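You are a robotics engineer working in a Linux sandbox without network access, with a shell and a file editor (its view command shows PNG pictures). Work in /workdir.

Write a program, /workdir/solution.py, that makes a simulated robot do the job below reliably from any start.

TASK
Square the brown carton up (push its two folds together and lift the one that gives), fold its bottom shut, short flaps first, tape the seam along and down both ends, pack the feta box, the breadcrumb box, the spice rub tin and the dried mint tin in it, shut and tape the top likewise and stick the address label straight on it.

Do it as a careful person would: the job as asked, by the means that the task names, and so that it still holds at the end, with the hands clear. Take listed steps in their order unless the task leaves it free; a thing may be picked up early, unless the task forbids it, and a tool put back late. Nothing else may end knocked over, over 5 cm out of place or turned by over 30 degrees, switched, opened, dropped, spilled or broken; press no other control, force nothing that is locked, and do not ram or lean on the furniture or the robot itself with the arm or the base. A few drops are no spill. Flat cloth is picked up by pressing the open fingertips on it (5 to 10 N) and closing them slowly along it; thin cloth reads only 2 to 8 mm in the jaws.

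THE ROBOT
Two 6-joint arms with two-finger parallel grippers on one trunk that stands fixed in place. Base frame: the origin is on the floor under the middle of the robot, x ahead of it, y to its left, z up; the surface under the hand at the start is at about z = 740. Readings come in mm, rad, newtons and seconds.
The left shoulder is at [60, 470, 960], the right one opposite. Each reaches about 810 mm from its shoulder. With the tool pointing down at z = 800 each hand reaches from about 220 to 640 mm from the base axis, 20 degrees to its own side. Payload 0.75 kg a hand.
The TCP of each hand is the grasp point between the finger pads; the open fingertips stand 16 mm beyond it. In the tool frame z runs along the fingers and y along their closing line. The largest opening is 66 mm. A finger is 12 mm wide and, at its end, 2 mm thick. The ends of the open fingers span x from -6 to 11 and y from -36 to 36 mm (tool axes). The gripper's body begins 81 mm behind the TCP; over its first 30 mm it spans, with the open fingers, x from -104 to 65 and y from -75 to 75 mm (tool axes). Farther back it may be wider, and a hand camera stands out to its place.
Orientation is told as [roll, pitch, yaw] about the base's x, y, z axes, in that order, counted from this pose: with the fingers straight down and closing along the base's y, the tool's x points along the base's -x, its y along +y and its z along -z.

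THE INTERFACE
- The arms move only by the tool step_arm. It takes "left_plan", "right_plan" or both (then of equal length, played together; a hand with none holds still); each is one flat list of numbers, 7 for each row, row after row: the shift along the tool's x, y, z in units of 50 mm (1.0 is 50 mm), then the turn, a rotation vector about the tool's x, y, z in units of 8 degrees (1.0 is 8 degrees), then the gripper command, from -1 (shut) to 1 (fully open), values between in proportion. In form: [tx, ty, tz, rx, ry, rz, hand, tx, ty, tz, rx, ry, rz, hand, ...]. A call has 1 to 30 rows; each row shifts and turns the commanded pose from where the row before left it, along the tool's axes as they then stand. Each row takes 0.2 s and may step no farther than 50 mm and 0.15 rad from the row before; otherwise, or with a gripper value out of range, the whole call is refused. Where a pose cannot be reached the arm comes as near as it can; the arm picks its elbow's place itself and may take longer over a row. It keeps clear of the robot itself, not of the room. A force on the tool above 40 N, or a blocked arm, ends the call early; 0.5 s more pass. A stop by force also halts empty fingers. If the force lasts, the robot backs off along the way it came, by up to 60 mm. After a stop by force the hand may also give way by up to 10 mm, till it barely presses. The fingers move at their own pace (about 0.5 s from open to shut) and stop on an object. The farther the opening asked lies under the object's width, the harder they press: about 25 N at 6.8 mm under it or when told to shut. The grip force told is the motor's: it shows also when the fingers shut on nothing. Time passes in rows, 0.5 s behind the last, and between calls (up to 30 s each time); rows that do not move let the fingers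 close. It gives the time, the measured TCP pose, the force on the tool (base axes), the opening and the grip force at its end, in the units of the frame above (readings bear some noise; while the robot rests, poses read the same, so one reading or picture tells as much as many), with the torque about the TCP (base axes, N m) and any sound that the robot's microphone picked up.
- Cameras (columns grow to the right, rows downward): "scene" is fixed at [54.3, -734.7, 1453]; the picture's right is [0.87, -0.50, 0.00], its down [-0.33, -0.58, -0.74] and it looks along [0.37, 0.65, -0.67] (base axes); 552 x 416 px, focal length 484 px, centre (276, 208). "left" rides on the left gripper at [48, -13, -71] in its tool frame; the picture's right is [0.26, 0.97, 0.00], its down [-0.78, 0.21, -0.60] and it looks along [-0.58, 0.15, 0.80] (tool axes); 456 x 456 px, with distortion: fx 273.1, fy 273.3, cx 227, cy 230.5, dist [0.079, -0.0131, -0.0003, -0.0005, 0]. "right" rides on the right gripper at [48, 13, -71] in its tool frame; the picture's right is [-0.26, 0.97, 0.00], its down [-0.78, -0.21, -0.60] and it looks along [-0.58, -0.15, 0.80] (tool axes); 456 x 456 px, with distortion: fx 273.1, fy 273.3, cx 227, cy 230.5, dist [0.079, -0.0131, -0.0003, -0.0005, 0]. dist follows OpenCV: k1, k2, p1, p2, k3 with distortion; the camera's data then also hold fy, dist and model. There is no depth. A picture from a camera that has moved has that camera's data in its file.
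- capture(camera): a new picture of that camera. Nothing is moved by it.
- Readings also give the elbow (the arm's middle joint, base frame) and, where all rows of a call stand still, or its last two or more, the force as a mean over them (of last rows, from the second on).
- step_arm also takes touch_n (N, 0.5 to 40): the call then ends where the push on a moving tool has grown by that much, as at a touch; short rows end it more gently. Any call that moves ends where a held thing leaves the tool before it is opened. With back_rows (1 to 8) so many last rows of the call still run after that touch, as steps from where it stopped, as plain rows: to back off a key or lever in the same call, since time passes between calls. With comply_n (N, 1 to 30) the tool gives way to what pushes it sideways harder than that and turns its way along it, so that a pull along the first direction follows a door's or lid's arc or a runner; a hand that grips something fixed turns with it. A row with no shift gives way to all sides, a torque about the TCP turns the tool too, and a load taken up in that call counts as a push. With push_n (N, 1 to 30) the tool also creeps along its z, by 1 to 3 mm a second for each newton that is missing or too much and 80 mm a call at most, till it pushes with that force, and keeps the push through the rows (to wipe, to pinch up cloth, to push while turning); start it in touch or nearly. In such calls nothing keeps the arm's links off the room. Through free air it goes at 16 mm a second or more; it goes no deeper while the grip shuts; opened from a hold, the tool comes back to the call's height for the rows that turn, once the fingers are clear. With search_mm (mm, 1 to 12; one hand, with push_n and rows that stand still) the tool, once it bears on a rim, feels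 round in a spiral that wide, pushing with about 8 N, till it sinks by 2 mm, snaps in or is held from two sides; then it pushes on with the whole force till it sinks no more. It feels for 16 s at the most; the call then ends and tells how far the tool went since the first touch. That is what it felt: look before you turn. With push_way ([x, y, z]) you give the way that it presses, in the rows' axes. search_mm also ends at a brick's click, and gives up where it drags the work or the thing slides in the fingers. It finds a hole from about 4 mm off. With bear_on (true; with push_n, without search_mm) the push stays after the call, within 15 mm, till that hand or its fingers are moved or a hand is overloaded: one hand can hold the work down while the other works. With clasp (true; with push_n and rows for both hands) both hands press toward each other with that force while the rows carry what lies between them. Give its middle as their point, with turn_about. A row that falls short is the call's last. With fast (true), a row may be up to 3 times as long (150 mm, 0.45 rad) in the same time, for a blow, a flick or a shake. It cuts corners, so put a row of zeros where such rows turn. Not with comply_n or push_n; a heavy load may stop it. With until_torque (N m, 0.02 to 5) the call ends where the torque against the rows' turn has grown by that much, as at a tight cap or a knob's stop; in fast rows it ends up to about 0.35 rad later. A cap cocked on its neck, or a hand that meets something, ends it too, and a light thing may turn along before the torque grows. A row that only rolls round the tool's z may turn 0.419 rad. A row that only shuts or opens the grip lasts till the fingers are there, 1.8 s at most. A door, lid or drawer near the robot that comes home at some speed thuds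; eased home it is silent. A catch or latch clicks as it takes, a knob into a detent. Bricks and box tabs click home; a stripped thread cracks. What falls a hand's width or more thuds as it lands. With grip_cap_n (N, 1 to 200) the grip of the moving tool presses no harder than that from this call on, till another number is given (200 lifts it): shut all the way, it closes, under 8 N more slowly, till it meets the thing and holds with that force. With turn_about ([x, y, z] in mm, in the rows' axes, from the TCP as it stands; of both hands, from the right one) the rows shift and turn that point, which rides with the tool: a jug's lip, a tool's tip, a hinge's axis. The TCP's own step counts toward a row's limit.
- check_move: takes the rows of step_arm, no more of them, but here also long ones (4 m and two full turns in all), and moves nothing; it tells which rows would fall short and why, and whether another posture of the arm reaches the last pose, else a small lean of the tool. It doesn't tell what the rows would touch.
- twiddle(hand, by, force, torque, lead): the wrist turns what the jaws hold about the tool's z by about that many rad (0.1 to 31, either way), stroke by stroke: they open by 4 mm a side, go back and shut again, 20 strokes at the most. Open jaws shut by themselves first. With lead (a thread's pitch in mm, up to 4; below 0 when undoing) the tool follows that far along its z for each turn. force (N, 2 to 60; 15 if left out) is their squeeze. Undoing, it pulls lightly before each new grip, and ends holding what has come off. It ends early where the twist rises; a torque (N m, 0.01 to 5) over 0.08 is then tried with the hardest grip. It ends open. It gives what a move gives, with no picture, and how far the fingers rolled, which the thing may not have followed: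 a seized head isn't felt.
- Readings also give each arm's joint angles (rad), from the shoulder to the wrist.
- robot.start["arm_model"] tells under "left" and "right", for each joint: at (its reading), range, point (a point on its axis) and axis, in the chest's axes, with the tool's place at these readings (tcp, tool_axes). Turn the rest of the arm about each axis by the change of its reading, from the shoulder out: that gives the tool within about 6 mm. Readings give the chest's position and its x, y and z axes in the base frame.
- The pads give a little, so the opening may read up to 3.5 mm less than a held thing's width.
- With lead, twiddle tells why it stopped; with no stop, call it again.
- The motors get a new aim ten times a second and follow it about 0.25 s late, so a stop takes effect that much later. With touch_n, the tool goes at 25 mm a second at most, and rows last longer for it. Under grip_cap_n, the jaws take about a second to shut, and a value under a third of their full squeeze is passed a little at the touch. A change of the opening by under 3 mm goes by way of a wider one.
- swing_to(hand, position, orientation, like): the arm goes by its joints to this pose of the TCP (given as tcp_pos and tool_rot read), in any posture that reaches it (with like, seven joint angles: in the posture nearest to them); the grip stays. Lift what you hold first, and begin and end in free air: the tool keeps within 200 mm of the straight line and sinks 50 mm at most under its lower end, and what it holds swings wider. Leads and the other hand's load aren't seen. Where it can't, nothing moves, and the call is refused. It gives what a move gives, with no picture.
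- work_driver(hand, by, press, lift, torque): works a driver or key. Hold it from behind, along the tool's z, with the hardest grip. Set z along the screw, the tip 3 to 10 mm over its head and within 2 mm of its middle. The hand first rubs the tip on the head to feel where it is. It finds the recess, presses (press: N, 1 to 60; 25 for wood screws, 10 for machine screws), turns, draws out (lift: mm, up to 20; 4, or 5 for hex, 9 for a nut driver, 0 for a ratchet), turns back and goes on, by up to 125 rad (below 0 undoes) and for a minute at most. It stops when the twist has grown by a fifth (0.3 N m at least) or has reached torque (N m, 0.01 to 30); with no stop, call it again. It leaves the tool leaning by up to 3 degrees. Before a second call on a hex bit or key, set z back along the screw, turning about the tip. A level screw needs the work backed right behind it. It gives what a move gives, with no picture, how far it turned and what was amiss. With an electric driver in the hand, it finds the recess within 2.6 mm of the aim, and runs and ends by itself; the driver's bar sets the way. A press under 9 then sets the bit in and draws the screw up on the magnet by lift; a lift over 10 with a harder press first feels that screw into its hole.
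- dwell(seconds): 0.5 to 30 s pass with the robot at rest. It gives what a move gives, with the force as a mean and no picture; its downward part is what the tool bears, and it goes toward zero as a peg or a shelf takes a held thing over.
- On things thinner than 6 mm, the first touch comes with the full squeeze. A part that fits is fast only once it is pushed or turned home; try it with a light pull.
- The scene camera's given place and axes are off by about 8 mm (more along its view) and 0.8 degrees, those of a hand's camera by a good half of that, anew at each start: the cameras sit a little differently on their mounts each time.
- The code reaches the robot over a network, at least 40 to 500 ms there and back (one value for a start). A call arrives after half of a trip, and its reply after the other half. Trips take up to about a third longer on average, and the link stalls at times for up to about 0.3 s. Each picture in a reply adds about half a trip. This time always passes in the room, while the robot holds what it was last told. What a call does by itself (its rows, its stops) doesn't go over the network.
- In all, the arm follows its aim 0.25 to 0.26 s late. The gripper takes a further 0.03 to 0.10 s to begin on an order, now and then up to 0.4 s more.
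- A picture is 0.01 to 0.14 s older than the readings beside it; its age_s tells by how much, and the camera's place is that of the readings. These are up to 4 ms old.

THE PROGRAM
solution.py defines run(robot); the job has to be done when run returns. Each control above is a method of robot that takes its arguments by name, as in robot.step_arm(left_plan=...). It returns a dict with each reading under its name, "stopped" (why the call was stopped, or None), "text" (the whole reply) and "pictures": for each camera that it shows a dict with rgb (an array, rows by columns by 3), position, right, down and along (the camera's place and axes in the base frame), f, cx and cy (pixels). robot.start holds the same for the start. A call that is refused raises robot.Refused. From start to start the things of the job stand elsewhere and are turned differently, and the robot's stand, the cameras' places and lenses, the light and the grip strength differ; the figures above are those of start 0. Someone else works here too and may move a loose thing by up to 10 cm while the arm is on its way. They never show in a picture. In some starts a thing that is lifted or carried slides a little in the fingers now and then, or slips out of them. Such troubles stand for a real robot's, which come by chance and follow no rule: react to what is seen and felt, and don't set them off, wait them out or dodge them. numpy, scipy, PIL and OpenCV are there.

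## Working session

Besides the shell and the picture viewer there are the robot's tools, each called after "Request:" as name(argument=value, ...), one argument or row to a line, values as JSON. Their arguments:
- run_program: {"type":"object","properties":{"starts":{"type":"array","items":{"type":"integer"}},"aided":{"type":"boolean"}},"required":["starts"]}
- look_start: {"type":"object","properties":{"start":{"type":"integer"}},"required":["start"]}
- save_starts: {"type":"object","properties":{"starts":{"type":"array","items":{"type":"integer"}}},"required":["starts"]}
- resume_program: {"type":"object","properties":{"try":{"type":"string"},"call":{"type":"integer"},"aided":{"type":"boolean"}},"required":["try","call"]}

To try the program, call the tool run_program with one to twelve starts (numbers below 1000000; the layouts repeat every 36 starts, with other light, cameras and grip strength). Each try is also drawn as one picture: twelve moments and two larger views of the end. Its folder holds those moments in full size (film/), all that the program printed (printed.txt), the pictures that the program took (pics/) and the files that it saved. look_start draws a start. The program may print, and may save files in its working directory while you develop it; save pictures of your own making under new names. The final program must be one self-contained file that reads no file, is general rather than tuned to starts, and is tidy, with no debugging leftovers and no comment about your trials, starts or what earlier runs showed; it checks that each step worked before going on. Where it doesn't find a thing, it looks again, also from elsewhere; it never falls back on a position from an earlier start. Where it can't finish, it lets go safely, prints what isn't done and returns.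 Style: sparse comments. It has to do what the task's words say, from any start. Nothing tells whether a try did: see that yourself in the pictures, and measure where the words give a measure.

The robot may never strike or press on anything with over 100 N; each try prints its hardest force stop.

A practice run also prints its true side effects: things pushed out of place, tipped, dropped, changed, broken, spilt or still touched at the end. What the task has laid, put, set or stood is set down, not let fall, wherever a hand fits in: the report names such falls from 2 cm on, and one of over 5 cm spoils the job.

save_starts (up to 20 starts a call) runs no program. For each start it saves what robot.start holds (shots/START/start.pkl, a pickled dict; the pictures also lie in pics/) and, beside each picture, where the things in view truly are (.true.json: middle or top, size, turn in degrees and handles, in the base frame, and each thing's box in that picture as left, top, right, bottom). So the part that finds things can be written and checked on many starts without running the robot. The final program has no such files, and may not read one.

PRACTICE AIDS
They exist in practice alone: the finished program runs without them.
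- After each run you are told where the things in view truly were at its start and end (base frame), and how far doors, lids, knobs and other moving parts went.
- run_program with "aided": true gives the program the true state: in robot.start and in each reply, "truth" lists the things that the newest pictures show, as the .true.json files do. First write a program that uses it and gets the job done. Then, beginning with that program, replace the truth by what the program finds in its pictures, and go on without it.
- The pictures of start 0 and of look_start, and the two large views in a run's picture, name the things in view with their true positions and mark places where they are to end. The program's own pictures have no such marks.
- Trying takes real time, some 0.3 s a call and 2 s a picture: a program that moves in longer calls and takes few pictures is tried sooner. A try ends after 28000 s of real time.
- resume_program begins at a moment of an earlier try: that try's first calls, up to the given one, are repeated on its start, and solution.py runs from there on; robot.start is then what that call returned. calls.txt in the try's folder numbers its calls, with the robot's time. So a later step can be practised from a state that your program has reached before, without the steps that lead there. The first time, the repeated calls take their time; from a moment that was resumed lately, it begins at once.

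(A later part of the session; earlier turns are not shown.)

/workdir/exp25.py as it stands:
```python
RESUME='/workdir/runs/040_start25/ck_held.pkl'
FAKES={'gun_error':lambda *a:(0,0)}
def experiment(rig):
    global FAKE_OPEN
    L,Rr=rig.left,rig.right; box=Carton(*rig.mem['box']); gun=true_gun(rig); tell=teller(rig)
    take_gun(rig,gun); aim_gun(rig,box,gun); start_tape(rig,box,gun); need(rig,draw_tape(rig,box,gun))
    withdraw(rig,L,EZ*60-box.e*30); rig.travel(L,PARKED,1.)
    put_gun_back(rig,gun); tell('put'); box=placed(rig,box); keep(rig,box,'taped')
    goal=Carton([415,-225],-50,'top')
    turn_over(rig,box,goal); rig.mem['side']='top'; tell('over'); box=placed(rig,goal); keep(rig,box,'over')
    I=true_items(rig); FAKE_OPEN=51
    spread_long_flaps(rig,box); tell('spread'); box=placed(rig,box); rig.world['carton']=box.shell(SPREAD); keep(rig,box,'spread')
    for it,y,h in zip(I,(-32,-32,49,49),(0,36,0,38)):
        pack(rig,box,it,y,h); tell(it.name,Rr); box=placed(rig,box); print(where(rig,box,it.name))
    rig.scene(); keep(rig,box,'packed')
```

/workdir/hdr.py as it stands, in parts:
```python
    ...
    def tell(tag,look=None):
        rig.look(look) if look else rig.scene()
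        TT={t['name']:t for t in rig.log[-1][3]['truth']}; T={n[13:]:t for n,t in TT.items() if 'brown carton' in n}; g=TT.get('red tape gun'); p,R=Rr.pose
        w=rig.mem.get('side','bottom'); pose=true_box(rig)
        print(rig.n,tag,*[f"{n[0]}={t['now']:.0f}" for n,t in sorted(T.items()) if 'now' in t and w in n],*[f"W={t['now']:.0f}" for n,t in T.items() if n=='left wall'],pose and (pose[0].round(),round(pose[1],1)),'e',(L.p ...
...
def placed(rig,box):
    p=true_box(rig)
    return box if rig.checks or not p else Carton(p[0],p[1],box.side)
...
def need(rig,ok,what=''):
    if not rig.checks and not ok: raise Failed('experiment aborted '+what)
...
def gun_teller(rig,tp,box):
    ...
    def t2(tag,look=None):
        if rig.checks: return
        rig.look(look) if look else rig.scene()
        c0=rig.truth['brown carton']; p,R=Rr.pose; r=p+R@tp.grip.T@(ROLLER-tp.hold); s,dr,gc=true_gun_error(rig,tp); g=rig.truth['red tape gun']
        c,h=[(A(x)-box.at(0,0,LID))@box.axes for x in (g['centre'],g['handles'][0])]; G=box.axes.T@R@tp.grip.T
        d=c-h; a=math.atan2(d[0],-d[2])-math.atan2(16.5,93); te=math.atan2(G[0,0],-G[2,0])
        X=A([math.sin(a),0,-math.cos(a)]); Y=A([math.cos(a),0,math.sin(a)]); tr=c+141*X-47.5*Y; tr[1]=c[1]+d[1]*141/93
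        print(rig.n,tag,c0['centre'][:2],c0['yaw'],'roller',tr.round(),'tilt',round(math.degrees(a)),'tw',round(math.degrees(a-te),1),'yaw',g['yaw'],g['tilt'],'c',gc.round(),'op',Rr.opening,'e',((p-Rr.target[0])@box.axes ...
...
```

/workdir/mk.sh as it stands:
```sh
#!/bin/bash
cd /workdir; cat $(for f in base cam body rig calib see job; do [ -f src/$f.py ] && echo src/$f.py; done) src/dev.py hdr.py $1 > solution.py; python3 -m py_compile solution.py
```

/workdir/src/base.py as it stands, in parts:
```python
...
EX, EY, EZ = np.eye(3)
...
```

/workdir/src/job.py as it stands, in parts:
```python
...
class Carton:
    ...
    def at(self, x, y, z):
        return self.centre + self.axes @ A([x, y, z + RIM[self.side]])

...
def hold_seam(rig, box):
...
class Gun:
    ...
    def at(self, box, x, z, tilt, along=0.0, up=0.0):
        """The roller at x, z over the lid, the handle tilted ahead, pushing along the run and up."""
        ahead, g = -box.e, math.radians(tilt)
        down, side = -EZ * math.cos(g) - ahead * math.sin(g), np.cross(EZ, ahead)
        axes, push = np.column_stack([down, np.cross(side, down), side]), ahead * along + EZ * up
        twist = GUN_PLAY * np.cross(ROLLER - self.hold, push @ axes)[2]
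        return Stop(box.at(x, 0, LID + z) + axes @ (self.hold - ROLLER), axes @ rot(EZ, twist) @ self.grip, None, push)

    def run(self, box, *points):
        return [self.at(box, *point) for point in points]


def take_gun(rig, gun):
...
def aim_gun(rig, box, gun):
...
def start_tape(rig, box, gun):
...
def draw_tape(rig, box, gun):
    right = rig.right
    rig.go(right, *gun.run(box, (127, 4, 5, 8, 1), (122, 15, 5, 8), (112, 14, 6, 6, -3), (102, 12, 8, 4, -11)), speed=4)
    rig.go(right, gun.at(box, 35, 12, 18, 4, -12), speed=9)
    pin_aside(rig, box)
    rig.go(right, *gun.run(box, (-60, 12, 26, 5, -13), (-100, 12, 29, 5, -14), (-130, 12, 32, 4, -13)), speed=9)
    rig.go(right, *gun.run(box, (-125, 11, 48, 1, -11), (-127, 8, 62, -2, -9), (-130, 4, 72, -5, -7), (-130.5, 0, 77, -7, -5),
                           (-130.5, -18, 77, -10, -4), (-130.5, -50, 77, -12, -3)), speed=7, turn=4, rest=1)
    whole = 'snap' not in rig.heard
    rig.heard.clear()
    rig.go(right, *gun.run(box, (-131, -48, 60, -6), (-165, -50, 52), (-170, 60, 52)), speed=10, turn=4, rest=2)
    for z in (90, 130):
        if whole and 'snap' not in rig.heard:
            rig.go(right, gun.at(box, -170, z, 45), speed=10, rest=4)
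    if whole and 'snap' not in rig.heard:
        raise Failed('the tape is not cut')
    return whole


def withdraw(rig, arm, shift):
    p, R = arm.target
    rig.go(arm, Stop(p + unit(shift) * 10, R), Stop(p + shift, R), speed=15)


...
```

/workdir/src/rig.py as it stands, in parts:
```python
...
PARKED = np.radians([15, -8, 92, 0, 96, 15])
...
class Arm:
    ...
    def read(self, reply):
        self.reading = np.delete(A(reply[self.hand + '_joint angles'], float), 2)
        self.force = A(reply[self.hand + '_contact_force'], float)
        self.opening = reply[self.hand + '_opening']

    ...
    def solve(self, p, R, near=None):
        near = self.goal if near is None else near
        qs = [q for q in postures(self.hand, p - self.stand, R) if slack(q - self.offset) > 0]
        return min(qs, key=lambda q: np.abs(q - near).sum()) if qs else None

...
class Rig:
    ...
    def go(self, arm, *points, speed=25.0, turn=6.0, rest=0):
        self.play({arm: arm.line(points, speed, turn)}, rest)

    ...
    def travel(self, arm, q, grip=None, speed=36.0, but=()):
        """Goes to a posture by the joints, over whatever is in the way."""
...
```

View /workdir/v/a.png

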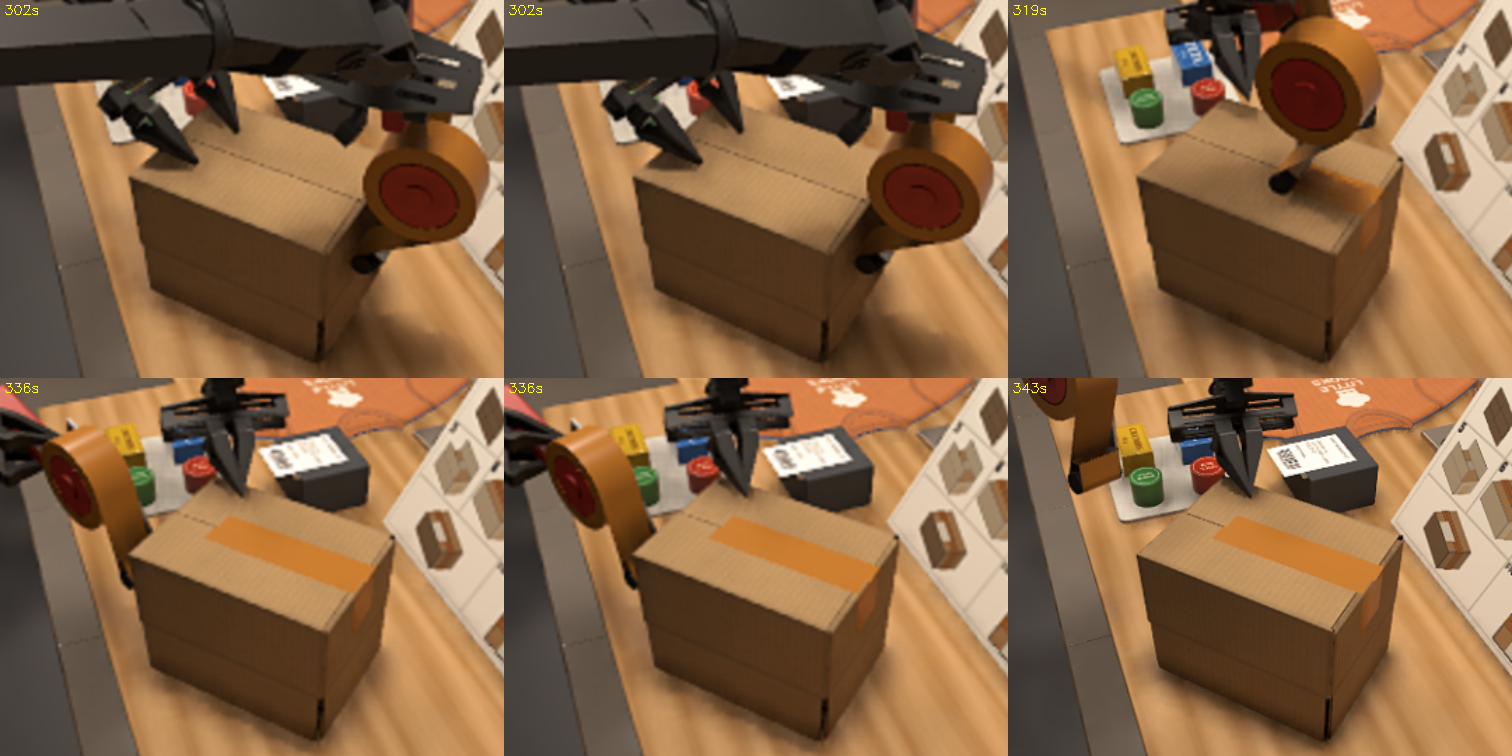

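```bash
cd /workdir
python3 - <<'EOF'
s=open('exp25.py').read()
s=s.replace("""    take_gun(rig,gun); aim_gun(rig,box,gun); start_tape(rig,box,gun); need(rig,draw_tape(rig,box,gun))
    withdraw(rig,L,EZ*60-box.e*30); rig.travel(L,PARKED,1.)
""","""    take_gun(rig,gun)
    for k in range(3):
        aim_gun(rig,box,gun); start_tape(rig,box,gun); t2=gun_teller(rig,gun,box); go=rig.go
        def spy(arm,*a,**k):
            go(arm,*a,**k)
            if arm is Rr: t2('')
        rig.go=spy; whole=draw_tape(rig,box,gun); rig.go=go
        withdraw(rig,L,EZ*60-box.e*30); rig.travel(L,PARKED,1.)
        if whole or (rig.checks and k): break
        rig.travel(Rr,Rr.solve(*gun.at(box,155,45,5)[:2]),speed=24); tell('again'); box=placed(rig,box); hold_seam(rig,box)
    need(rig,whole)
""")
open('exp25.py','w').write(s)
s=open('src/job.py').read()
s=s.replace("""    rig.go(right, *gun.run(box, (-60, 12, 26, 5, -13), (-100, 12, 29, 5, -14), (-130, 12, 32, 4, -13)), speed=9)
""","""    rig.go(right, *gun.run(box, (-20, 12, 23, 5, -13)), speed=9)
    rig.go(right, *gun.run(box, (-60, 12, 26, 5, -13)), speed=9)
    rig.go(right, *gun.run(box, (-100, 12, 29, 5, -14)), speed=9)
    rig.go(right, *gun.run(box, (-130, 12, 32, 4, -13)), speed=9)
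""")
open('src/job.py','w').write(s)
EOF
./mk.sh exp25.py && python3 dry.py 2>&1 | tail -1
```

```text
dry ok 307 calls 430 s
```

```bash
cd /workdir; ls; wc -l src/*.py hdr.py; cat mk.sh
```

```text
__pycache__
ba.py
calib0.py
calib1.py
calib2.py
calib3.py
chk004.py
chkcal.py
dry.py
exp1.py
exp10.py
exp11.py
exp12.py
exp13.py
exp14.py
exp15.py
exp16.py
exp17.py
exp18.py
exp19.py
exp2.py
exp20.py
exp21.py
exp22.py
exp23.py
exp24.py
exp25.py
exp3.py
exp4.py
exp5.py
exp6.py
exp7.py
exp8.py
exp9.py
feas.py
feas2.py
gunm.py
hdr.py
hull.py
lay.py
lg.py
lib.py
mk.sh
mkck.py
mont.py
overlay.py
pickviews.py
pics
plans.py
plot.py
runs
servo1.py
servo2.py
servo3.py
servo4.py
shots
solution.py
src
start0
v
  113 src/base.py
   51 src/body.py
  159 src/calib.py
   39 src/cam.py
   67 src/dev.py
  503 src/job.py
  322 src/rig.py
   58 hdr.py
 1312 total
#!/bin/bash
cd /workdir; cat $(for f in base cam body rig calib see job; do [ -f src/$f.py ] && echo src/$f.py; done) src/dev.py hdr.py $1 > solution.py; python3 -m py_compile solution.py
```

```bash
cd /workdir; cat src/job.py
```

```text
MID = A([3.75, 0.0, 15.5])
UNDER = A([9.0, 0.0, 15.5])
SHUT = -1.0
RIM = {'lying': 0.0, 'bottom': 177.5, 'top': 100.5}
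LID = 8.0
SPREAD = -52.0


class Carton:
    """x runs along the seam to the right, y across it, z up from the short flaps' creases."""

    def __init__(self, centre, turn, side):
        self.centre, self.turn, self.side = A([centre[0], centre[1], TABLE]), turn, side
        self.e, self.n = heading(turn), heading(turn + 90)
        self.axes = rot(EZ, turn)

    def at(self, x, y, z):
        return self.centre + self.axes @ A([x, y, z + RIM[self.side]])

    def boxes(self, above=85.0, wide=167.0):
        shape = span((-119, 119), (-wide / 2, wide / 2), (0, RIM[self.side] + above))
        return [shape.moved(self.centre, self.axes)]

    def shell(self, angle):
        """Walls and flaps of the open carton, the long flaps last and at the angle."""
        walls = [span((-118, 118), (80 * k, 84 * k), (-RIM[self.side], 4)) for k in (-1, 1)]
        walls += [span((115 * k, 119 * k), (-80, 80), z) for k in (-1, 1) for z in ((-RIM[self.side], 0), (0, 80))]
        return [wall.moved(self.at(0, 0, 0), self.axes) for wall in walls] + [long_flap(self, side, angle) for side in (-1, 1)]


def flap_point(angle, radius, off):
    """Inward and upward from the crease to a point outside a flap that is folded in by the angle; and the way to push."""
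    s, c = math.sin(math.radians(angle)), math.cos(math.radians(angle))
    return radius * s - off * c, radius * c + off * s, (c, -s)


def clasp_and_turn(rig, path, lift, squeeze, across, skew=0.0):
    """Carries the carton by its end walls along (middle of the hold, turn, roll, left hand's dip, right hand's tilt)."""
    left, right = rig.left, rig.right

    def left_stop(frame, option, gap=0.0, force=squeeze):
        middle, turn, roll, dip, _ = frame
        e = heading(turn)
        R = rot(EZ, option[1]) @ rot(np.cross(EZ, e), dip * option[2]) @ rot(e, roll + option[0]) @ lean(90, e)
        return at(middle - e * (118.5 + gap) - rot(e, roll) @ EZ * skew, R, SHUT, e * force, MID)

    def right_stop(frame, option, gap=0.0, force=squeeze):
        middle, turn, roll, _, tilt = frame
        e = heading(turn)
        return at(middle + e * (118.5 + gap), rot(e, roll + across) @ lean(90 - tilt, -e, option), grip_for(62), -e * force, MID)

    def above(frame, by):
        return (frame[0] + EZ * by, *frame[1:])

    keys = [path[0], above(path[0], lift[0]), *path[1:-1], above(path[-1], lift[1]), above(path[-1], 10)]
    frames = [tuple(x + (y - x) * t for x, y in zip(a, b)) for a, b in zip(keys, keys[1:])
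              for t in np.linspace(0, 1, 2 + int(max(abs(b[1] - a[1]), abs(b[2] - a[2])) / 9))[1:]]
    picks = {}
    lefts = [(r, yaw, k) for yaw in (0, -15, 15) for k in (1, 0.6) for r in (0, 90, 180, -90)]
    for arm, stop, options in ((left, left_stop, lefts), (right, right_stop, (0, 180))):
        ways = {o: [stop(above(path[0], 50), o, 30, 0), stop(path[0], o, 15, 0), *[stop(f, o) for f in frames],
                    stop(path[-1], o, 25, 0)] for o in options}
        picks[arm], q = rig.choose(arm, ways, ('carton', 'arm'))
        rig.travel(arm, q, ways[picks[arm]][0].grip)

    def pair(frame, gap=0.0, force=squeeze):
        return left_stop(frame, picks[left], gap, force), right_stop(frame, picks[right], gap, force)

    rig.both([pair(path[0], 15, 0)], 20)
    rig.settle(left, right, tolerance=2.5)
    rig.both([pair(path[0], 0, 2), pair(path[0])], 5)
    rig.both([pair(f) for f in frames], 15)
    end = above(path[-1], -2)
    rig.both([pair(end), pair(end), pair(end, 0, 0), pair(path[-1], 14, 0)], 4)
    rig.both([pair(above(path[-1], 30), 35, 0)])


def stand_up(rig, tube, goal):
    start, end = tube.centre + EZ * 113.5, goal.at(0, 30, -46.5)
    middle = (start + end) / 2 * [1, 1, 0] + EZ * (TABLE + 205)
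    path = [(start, tube.turn, 0, 24, 10), (middle, (tube.turn + goal.turn) / 2, -50, 0, 15), (end, goal.turn, -90, 10, 26)]
    clasp_and_turn(rig, path, (70, 30), 11, 90, 6)
    rig.world['carton'] = goal.boxes()


def turn_over(rig, box, goal):
    start, end = box.at(0, 0, -70), goal.at(0, 0, -23)
    middle = (start + end) / 2 * [1, 1, 0] + EZ * 950
    path = [(start, box.turn, 0, 20, 26), (middle, -70, 90, 0, 0), (end, goal.turn, 180, 20, -26)]
    clasp_and_turn(rig, path, (70, 90), 16, 0)
    rig.world['carton'] = goal.boxes()


def long_flap(box, side, angle):
    return span((-117, 117), (-2, 2), (0, 81)).moved(box.at(0, side * 82, 4), box.axes @ rot(EX, side * angle))


def fold_short_flaps(rig, box):
    """Leaves the left hand pinning the left flap, and the carton with it."""
    left, right = rig.left, rig.right

    def fold(side, R, angle, off=4.0, force=0.0):
        inward, up, _ = flap_point(angle, np.interp(angle, [0, 100], [55, 38]), off)
        return at(box.at(side * (115 - inward), 28 + 4 * side, up), R, SHUT, -EZ * force, UNDER)

    tools = {}
    for arm, side, options in ((left, -1, [(k, h, 0) for k in (58, 64) for h in (0, 10, -10, 20, -20, -30)]),
                               (right, 1, [(k, h, 30) for k in (44, 38) for h in (156, 168, 144)])):
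        poses = {(k, h, r): lean(k, heading(box.turn + h), r) for k, h, r in options}
        pick, q = rig.choose(arm, {o: [fold(side, R, 0, 35), fold(side, R, 50), fold(side, R, 110)] for o, R in poses.items()})
        tools[side] = poses[pick]
        rig.travel(arm, q, SHUT)
    rig.both([tuple(fold(s, tools[s], 0, 16) for s in (-1, 1))], 15)
    rig.settle(left, right, tolerance=2.0)
    rig.both([tuple(fold(s, tools[s], a) for s in (-1, 1)) for a in range(0, 101, 10)], 10)
    rig.go(left, fold(-1, tools[-1], 110, force=15), speed=4)
    rig.go(right, *[fold(1, tools[1], a, 7) for a in (85, 70, 55)], fold(1, tools[1], 55, 30), speed=12)


def crease_short_flap(rig, box, side):
    """Holds the flap far down for a while, so that it stays flat."""
    right = rig.right

    def press(roll, angle, off=6.0, force=0.0):
        inward, up, (a, b) = flap_point(angle, np.interp(angle, [100, 155], [40, 31]), off)
        R = lean(np.interp(angle, [100, 155], [24, 13]), -side * box.e, roll)
        return at(box.at(side * (115 - inward), 0, up), R, SHUT, (EZ * b - side * box.e * a) * force, MID)

    ways = {roll: [press(roll, 55, 25), press(roll, 100), press(roll, 155)] for roll in (45, -45, 135, -135)}
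    roll, q = rig.choose(right, ways, ('carton', 'table'), enough=7)
    rig.travel(right, q, SHUT, but=['carton'])
    rig.settle(right, tolerance=2.0)
    rig.go(right, *[press(roll, a, force=5) for a in range(55, 156, 10)], speed=10)
    rig.call('dwell', seconds=7)
    rig.go(right, *[press(roll, a, 8) for a in range(145, 70, -10)], speed=8)
    rig.go(right, right.here()._replace(p=right.target[0] + EZ * 70))


def unpin(rig, box):
    p, R = rig.left.target
    rig.go(rig.left, Stop(p + EZ * 14, R), Stop(p + EZ * 45 - box.e * 10, R), Stop(p + EZ * 60 - box.e * 80, R), speed=12)


def back_left_wall(rig, box):
    left = rig.left
    ways = {(k, h): [at(box.at(-118.5 - gap, 0, -22), lean(k, heading(box.turn + h)), SHUT, tip=MID) for gap in (45, 12, 1)]
            for k in (90, 82) for h in (0, 15, -15)}
    pick, q = rig.choose(left, ways)
    rig.travel(left, q, SHUT, but=['carton'])
    rig.go(left, ways[pick][1])
    rig.settle(left, tolerance=2.0)
    rig.go(left, ways[pick][2], speed=6)


def long_flap_stop(box, side, R, angle, off=0.0, force=None):
    outside = np.interp(angle, [-60, 0, 90], [10, 5, 3.5]) + off
    inward, up, (a, b) = flap_point(angle, np.interp(angle, [-60, 0, 90], [80, 68, 58]), outside)
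    force = np.interp(angle, [-50, 0, 25, 90], [1, 2, 5, 5]) if force is None else force
    return at(box.at(-50 - 4 * side, side * (80 - inward), up + 4.3), R, SHUT, (EZ * b - side * box.n * a) * force, A([6, 0, 15.5]))


def reach_long_flap(rig, box, side, start):
    """Takes a hand to the outside of its flap; returns the tool's axes."""
    arm = rig.left if side > 0 else rig.right
    options = [(k, h) for k in (56, 62, 68) for h in (-14, -4, -24, -34, 4)] if side > 0 else [(48, 163), (42, 150)]
    ways = {}
    for k, h in options:
        R = lean(k, heading(box.turn + h))
        ready = long_flap_stop(box, side, R, start, 22, 0)
        ways[k, h] = [ready._replace(p=ready.p + EZ * 45), ready] + [long_flap_stop(box, side, R, a) for a in (start, 45, 90)]
    pick, q = rig.choose(arm, ways, ('carton', 'flaps', 'table', 'arm'))
    rig.travel(arm, q, SHUT, but=['carton'])
    rig.go(arm, ways[pick][1])
    rig.settle(arm, tolerance=2.0)
    return ways[pick][1].R


def release_long_flaps(rig, box, back, front):
    rig.call('dwell', seconds=5)
    rig.both([(long_flap_stop(box, 1, back, a, 5, 0), long_flap_stop(box, -1, front, a, 5, 0)) for a in range(88, 40, -9)], 9)
    rig.both([tuple(Stop(arm.target[0] + EZ * 40 + box.e * s, arm.target[1]) for arm, s in ((rig.left, -20), (rig.right, 90)))])
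    rig.world['carton'] = box.boxes(55)


def fold_bottom(rig, box):
    rig.world['flaps'] = [long_flap(box, side, 0) for side in (-1, 1)]
    fold_short_flaps(rig, box)
    crease_short_flap(rig, box, 1)
    rig.tell('right')
    unpin(rig, box)
    back_left_wall(rig, box)
    crease_short_flap(rig, box, -1)
    rig.tell('left')
    rig.go(rig.left, Stop(rig.left.target[0] - box.e * 30, rig.left.target[1]))
    rig.world['flaps'] += box.boxes(LID)
    front, back = [reach_long_flap(rig, box, side, 0) for side in (-1, 1)]
    del rig.world['flaps']
    rig.tell('ready')
    rig.both([(long_flap_stop(box, 1, back, a), long_flap_stop(box, -1, front, a)) for a in range(0, 91, 10)], 10)
    release_long_flaps(rig, box, back, front)


def hold_seam(rig, box):
    left = rig.left
    ways = {(k, h): [at(box.at(-58, 0, z), lean(k, heading(box.turn + h)), 1.0, tip=UNDER) for z in (85, LID)]
            for k in (54, 60) for h in (0, 8, -8, 16, -16, -25)}
    pick, q = rig.choose(left, ways)
    rig.travel(left, q, 1.0)
    rig.settle(left, tolerance=2.0)
    down = ways[pick][1]
    rig.go(left, down._replace(push=-EZ * 10), down._replace(push=-EZ * 22), speed=9)
    rig.world['carton'] = box.boxes(LID)


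ROLLER = A([141.0, -47.5, 0.0])
HOLD = A([-42.0, -16.5, -7.0])
GUN_GRIP = tool_axes([math.sin(math.radians(40)), 0, -math.cos(math.radians(40))], y=-EY)
GUN_PLAY = 0.002
GUN_SHAPE = [span((-18, 89), (-43, 63), (-29, 29)), span((-153, -18), (-28, -5), (-17, 17)), span((89, 153), (-60, -5), (-29, 29))]


class Gun:
    """The tape gun: x runs from the handle to the roller, z through the roll. It lies at home."""

    def __init__(self, centre, turn):
        self.home = A([centre[0], centre[1], TABLE + 29]), rot(EZ, turn)
        self.hold, self.grip = HOLD, GUN_GRIP

    def boxes(self):
        return [box.moved(*self.home) for box in GUN_SHAPE]

    def over_home(self, height, force=0.0):
        centre, axes = self.home
        return Stop(centre + axes @ self.hold + EZ * height, axes @ self.grip, None, -EZ * force)

    def correct(self, shift, droop):
        """Takes in that the roller lies so far along z, and that the nose has sunk by the angle."""
        back = rot(EY, -droop)
        self.hold, self.grip = ROLLER + back @ (self.hold - ROLLER - EZ * shift), back @ self.grip

    def load(self, arm):
        arm.load, arm.tip = (0.45, (A([10, 0, 0]) - self.hold) @ self.grip), (ROLLER - self.hold) @ self.grip
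        arm.held = (np.vstack([box.edges(25) for box in GUN_SHAPE]) - self.hold) @ self.grip

    def at(self, box, x, z, tilt, along=0.0, up=0.0):
        """The roller at x, z over the lid, the handle tilted ahead, pushing along the run and up."""
        ahead, g = -box.e, math.radians(tilt)
        down, side = -EZ * math.cos(g) - ahead * math.sin(g), np.cross(EZ, ahead)
        axes, push = np.column_stack([down, np.cross(side, down), side]), ahead * along + EZ * up
        twist = GUN_PLAY * np.cross(ROLLER - self.hold, push @ axes)[2]
        return Stop(box.at(x, 0, LID + z) + axes @ (self.hold - ROLLER), axes @ rot(EZ, twist) @ self.grip, None, push)

    def run(self, box, *points):
        return [self.at(box, *point) for point in points]


def take_gun(rig, gun):
    right = rig.right
    rig.travel(right, rig.choose(right, {0: [gun.over_home(100), gun.over_home(0)]}, ('gun', 'table'))[1], grip_for(48))
    rig.go(right, gun.over_home(45))
    rig.settle(right)
    rig.go(right, gun.over_home(0), speed=10)
    rig.settle(right)
    rig.fingers(right, 0)
    if not 17 < right.opening < 26:
        raise Failed('the tape gun is not in the hand')
    gun.load(right)
    del rig.world['gun']
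    rig.go(right, gun.over_home(100), speed=15)


def put_gun_back(rig, gun):
    right = rig.right
    rig.travel(right, rig.choose(right, {0: [gun.over_home(90), gun.over_home(0)]}, ('table',))[1], speed=24)
    rig.go(right, gun.over_home(35), speed=15)
    rig.settle(right, tolerance=2.5)
    rig.go(right, gun.over_home(0, 3), speed=6)
    right.unload()
    rig.go(right, gun.over_home(0))
    rig.fingers(right, 44)
    rig.go(right, gun.over_home(45), speed=12)
    rig.go(right, gun.over_home(100))
    rig.world['gun'] = gun.boxes()


def tape_colour(view):
    hue, sat, val = cv2.split(cv2.cvtColor(view.rgb, cv2.COLOR_RGB2HSV).astype(np.float32))
    return np.clip((sat - 130) / 50, 0, 1) * (hue > 6) * (hue < 24) * (val > 25)


def gun_error(view, gun, pose):
    """How far the roller lies off along its axle, and the droop, from the tape's edges; None if unseen."""
    p, R = pose
    rows = A([(141, -59), (135, -58), (126, -56), (55, -39), (45, -42), (35, -43), (20, -41)], float)
    z = np.arange(-90.0, 91)
    points = np.dstack([np.repeat(rows[:, None], len(z), 1), np.tile(z, (len(rows), 1))])
    seen = view.sample(tape_colour(view), p + (points - gun.hold) @ gun.grip @ R.T)
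    band = np.r_[[-1 / 20] * 10, [0] * 2, [1 / 45] * 45, [0] * 2, [-1 / 20] * 10]
    fits = [np.convolve(row, band, 'same') for row in seen]
    shift, droop = np.meshgrid(np.arange(-55, 30, 0.5), np.arange(-8, 20, 0.25))
    score = np.mean([np.interp(shift + (141 - x) * np.sin(np.radians(droop)), z, fit) for x, fit in zip(rows[:, 0], fits)], 0)
    score -= 0.0004 * np.abs(shift + 175 * np.sin(np.radians(droop)))
    if score.max() < 0.55:
        return None
    best = score > score.max() - 0.03
    return shift[best].mean(), droop[best].mean()


def pin_aside(rig, box):
    left = rig.left
    rig.world['lane'] = [span((-330, 120), (-32, 32), (-100, 260)).moved(box.at(0, 0, 0), box.axes)]
    ways = {(k, h): [at(box.at(-62, 58, z), lean(k, heading(box.turn + h)), SHUT, tip=UNDER) for z in (LID + 25, LID)]
            for h in (-46, -38, -54, -30) for k in (56, 62)}
    pick, q = rig.choose(left, ways)
    del rig.world['lane']
    p, R = left.target
    rig.go(left, Stop(p + EZ * 10, R), Stop(p + EZ * 30, R), speed=10)
    rig.play({left: left.swing([q], 25, SHUT)})
    rig.settle(left, tolerance=2.0)
    rig.go(left, ways[pick][1]._replace(push=-EZ * 20), speed=8)


def aim_gun(rig, box, gun):
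    right = rig.right
    way = [gun.at(box, 155, 45, 5), gun.at(box, 131, -50, 5), gun.at(box, 0, 12, 22), gun.at(box, -118, 12, 34), gun.at(box, -131, -60, 80)]
    rig.travel(right, rig.choose(right, {0: way}, ('carton', 'table', 'arm', 'leaflet'))[1], speed=24)
    for x, z in ((155, 45), (155, 45), (130, 70), (100, 50)):
        rig.go(right, gun.at(box, x, z, 5), speed=12)
        rig.settle(right, tolerance=2.5)
        error = gun_error(rig.look(rig.left), gun, right.pose)
        print('gun error', error)
        if error:
            gun.correct(*error)
            gun.load(right)
            if abs(error[0]) < 8:
                return
    raise Failed('the roller of the tape gun is not in sight')


def start_tape(rig, box, gun):
    right = rig.right
    rig.go(right, gun.at(box, 155, 30, 5), gun.at(box, 152, -50, 5), speed=14)
    for press in (8, 11, 13):
        rig.settle(right, tolerance=2.5)
        rig.heard.clear()
        rig.go(right, gun.at(box, 130.5, -50, 5, press), speed=5, rest=2)
        rig.go(right, gun.at(box, 130.5, -10, 5, press, 4), speed=6)
        if 'rip' in rig.heard:
            return
        rig.go(right, gun.at(box, 150, -10, 5), gun.at(box, 150, -50, 5), speed=10)
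    raise Failed('the tape does not take')


def draw_tape(rig, box, gun):
    right = rig.right
    rig.go(right, *gun.run(box, (127, 4, 5, 8, 1), (122, 15, 5, 8), (112, 14, 6, 6, -3), (102, 12, 8, 4, -11)), speed=4)
    rig.go(right, gun.at(box, 35, 12, 18, 4, -12), speed=9)
    pin_aside(rig, box)
    rig.go(right, *gun.run(box, (-20, 12, 23, 5, -13)), speed=9)
    rig.go(right, *gun.run(box, (-60, 12, 26, 5, -13)), speed=9)
    rig.go(right, *gun.run(box, (-100, 12, 29, 5, -14)), speed=9)
    rig.go(right, *gun.run(box, (-130, 12, 32, 4, -13)), speed=9)
    rig.go(right, *gun.run(box, (-125, 11, 48, 1, -11), (-127, 8, 62, -2, -9), (-130, 4, 72, -5, -7), (-130.5, 0, 77, -7, -5),
                           (-130.5, -18, 77, -10, -4), (-130.5, -50, 77, -12, -3)), speed=7, turn=4, rest=1)
    whole = 'snap' not in rig.heard
    rig.heard.clear()
    rig.go(right, *gun.run(box, (-131, -48, 60, -6), (-165, -50, 52), (-170, 60, 52)), speed=10, turn=4, rest=2)
    for z in (90, 130):
        if whole and 'snap' not in rig.heard:
            rig.go(right, gun.at(box, -170, z, 45), speed=10, rest=4)
    if whole and 'snap' not in rig.heard:
        raise Failed('the tape is not cut')
    return whole


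def withdraw(rig, arm, shift):
    p, R = arm.target
    rig.go(arm, Stop(p + unit(shift) * 10, R), Stop(p + shift, R), speed=15)


def spread_long_flaps(rig, box):
    """Bends both long flaps outward, to let a hand in."""
    def stop(side, R, angle, off=0.0, force=0.0):
        inward, up, (a, b) = flap_point(angle, np.interp(angle, [-85, 0], [58, 64]), -4 - off)
        return at(box.at(-40 - 4 * side, side * (80 - inward), up + 4.3), R, SHUT, (side * box.n * a - EZ * b) * force, MID)

    rig.world['carton'] = box.shell(0)[:6]
    tools = {}
    for arm, side, options in ((rig.left, 1, [(k, h) for k in (46, 52, 58, 40) for h in (0, 10, -10, 20, -20)]),
                               (rig.right, -1, [(k, h) for k in (20, 30, 10) for h in (180, 160, 135, 90)])):
        ways = {}
        for k, h in options:
            R = lean(k, heading(box.turn + h))
            ready = stop(side, R, 0, 18)
            ways[k, h] = [ready._replace(p=ready.p + EZ * 50), ready] + [stop(side, R, a) for a in (0, -45, -90)]
        pick, q = rig.choose(arm, ways, ('arm',))
        tools[side] = ways[pick][1].R
        rig.travel(arm, q, SHUT)

    def pair(*args):
        return tuple(stop(side, tools[side], *args) for side in (1, -1))

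    rig.both([pair(0, 18)], 15)
    rig.settle(rig.left, rig.right, tolerance=2.0)
    rig.both([pair(a, 0, 4) for a in range(0, -91, -18)], 10)
    rig.call('dwell', seconds=6)
    rig.both([pair(a, 6) for a in (-75, -60, -45)], 9)
    rig.both([tuple(Stop(arm.target[0] + EZ * 70, arm.target[1]) for arm in (rig.left, rig.right))])
    rig.world['carton'] = box.shell(SPREAD)


class Item:
    """One of the goods; foot is the middle of its underside, turn the heading of its length."""

    def __init__(self, name, colour, size):
        self.name, self.colour, self.size, self.round = name, colour, A(size, float), size[0] == size[1]
        self.foot, self.turn = None, 0.0

    def boxes(self):
        return [Box(self.foot + EZ * self.size[2] / 2, rot(EZ, self.turn), self.size)]

    def headings(self):
        return [self.turn + k for k in (range(0, 360, 30) if self.round else (0, 180))]

    def hold(self, foot, toward, grip, height=0.0, force=0.0):
        """The hand's stop for the item at foot; grip is its lean and how far ahead of the middle it holds."""
        return Stop(foot + EZ * (self.size[2] - 2 + height) + heading(toward) * grip[1], lean(grip[0], heading(toward)), None, -EZ * force)

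    def way(self, foot, toward, grip, height=90):
        return [self.hold(foot, toward, grip, z)._replace(grip=1.0) for z in (height, 0)]


def pick_up(rig, arm, item, toward, grip):
    rig.travel(arm, rig.choose(arm, {0: item.way(item.foot, toward, grip)}, (item.name, 'table'))[1], 1.0)
    rig.go(arm, item.hold(item.foot, toward, grip, 32))
    rig.settle(arm)
    rig.go(arm, item.hold(item.foot, toward, grip), speed=10)
    rig.fingers(arm, 0)
    if abs(arm.opening - item.size[1] + 1) > 5:
        raise Failed(f'the {item.name} is not in the hand')
    p, R = arm.target
    arm.load, arm.held = (0.12, A([0, 0, 15.0])), (item.boxes()[0].edges() - p) @ R
    del rig.world[item.name]
    rig.go(arm, item.hold(item.foot, toward, grip, 70), speed=18)


def set_down(rig, arm, item, foot, toward, grip, approach=()):
    """Lowers the item by the offsets in approach to its place, and lets go."""
    stops = [item.hold(foot + offset, toward, grip) for offset in approach or (EZ * 70, EZ * 14)]
    rig.travel(arm, rig.choose(arm, {0: stops}, ('table', 'carton'))[1], speed=30)
    for stop in stops[1:]:
        rig.go(arm, stop, speed=18)
        rig.settle(arm, tolerance=1.6)
    rig.go(arm, item.hold(foot, toward, grip, -1, 4), speed=5)
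    arm.unload()
    rig.go(arm, item.hold(foot, toward, grip)._replace(grip=1.0), rest=2)
    item.foot, item.turn = foot, toward
    rig.go(arm, item.hold(foot, toward, grip, 25), stops[0], speed=15)
    rig.world[item.name] = item.boxes()


def relay(rig, item, grips):
    """The left hand sets the item where the right one can take it."""
    left, right = rig.left, rig.right
    others = [box for name, parts in rig.world.items() if name != item.name for box in parts]
    takes = []
    for k in (0, 15, -15, 30):
        takes += [(k, h) for h in item.headings() if rig.rate(left, item.way(item.foot, h, (k, 0)), (item.name, 'table', 'arm'))[0] > 8][:1]
    spots = [A([x, y, TABLE]) for x in (305, 330, 360, 400, 440) for y in range(-90, 121, 15)]
    room = [clearance(spot[None] + EZ * 4, others) for spot in spots]
    for spot, free in sorted(zip(spots, room), key=lambda pair: abs(pair[0][1] - 20) + pair[0][0] - 3 * min(pair[1], 80)):
        for h in (60, 90, 30, 120, 0) if free > item.size[0] / 2 + 16 else ():
            if rig.rate(right, item.way(spot, h, grips[0]), (item.name, 'table', 'arm'))[0] < 10:
                continue
            for k, toward in takes:
                for end in [h + 180, h] + [h - 90, h - 135] * item.round:
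                    if rig.rate(left, item.way(spot, end, (k, 0), 70), (item.name, 'table', 'arm'))[0] > 10:
                        rig.travel(right, PARKED)
                        pick_up(rig, left, item, toward, (k, 0))
                        set_down(rig, left, item, spot, end, (k, 0))
                        item.turn = h
                        return
    raise Failed(f'there is no place to hand the {item.name} over')


def pack(rig, box, item, y, height):
    """Sets the item in the carton, y from its middle and at a height over its floor."""
    right, toward = rig.right, box.turn + 90
    foot, inward = box.at(0, y, LID + height - RIM['top']), -np.sign(y) * box.n
    options = [(k, 0) for k in (0, 8, 13, 18)] if item.round else [(k, d) for d in (0, 12, 20, 26) for k in (0, 8, 15)]
    rated = [(rig.rate(right, item.way(foot, toward, grip, 60), ('table', 'arm'))[0], grip) for grip in options]
    grips = [grip for score, grip in sorted(rated, key=lambda pair: -min(pair[0], 11)) if score > max(rated)[0] - 4 or score > 8]
    for _ in range(2):
        for grip, h in ((grip, h) for grip in grips[:4] for h in item.headings()):
            if rig.rate(right, item.way(item.foot, h, grip), (item.name, 'table', 'arm'))[0] > 8:
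                rig.travel(rig.left, PARKED)
                pick_up(rig, right, item, h, grip)
                rim = RIM['top'] - LID - height
                over = [EZ * (rim + 85) + inward * 14, EZ * (rim + 14) + inward * 14, EZ * (rim - 6) + inward * 12, EZ * (rim - 10)]
                set_down(rig, right, item, foot, toward, grip, over + [EZ * 12] * int(rim > 30))
                return
        relay(rig, item, grips)
    raise Failed(f'the {item.name} is out of reach')
```

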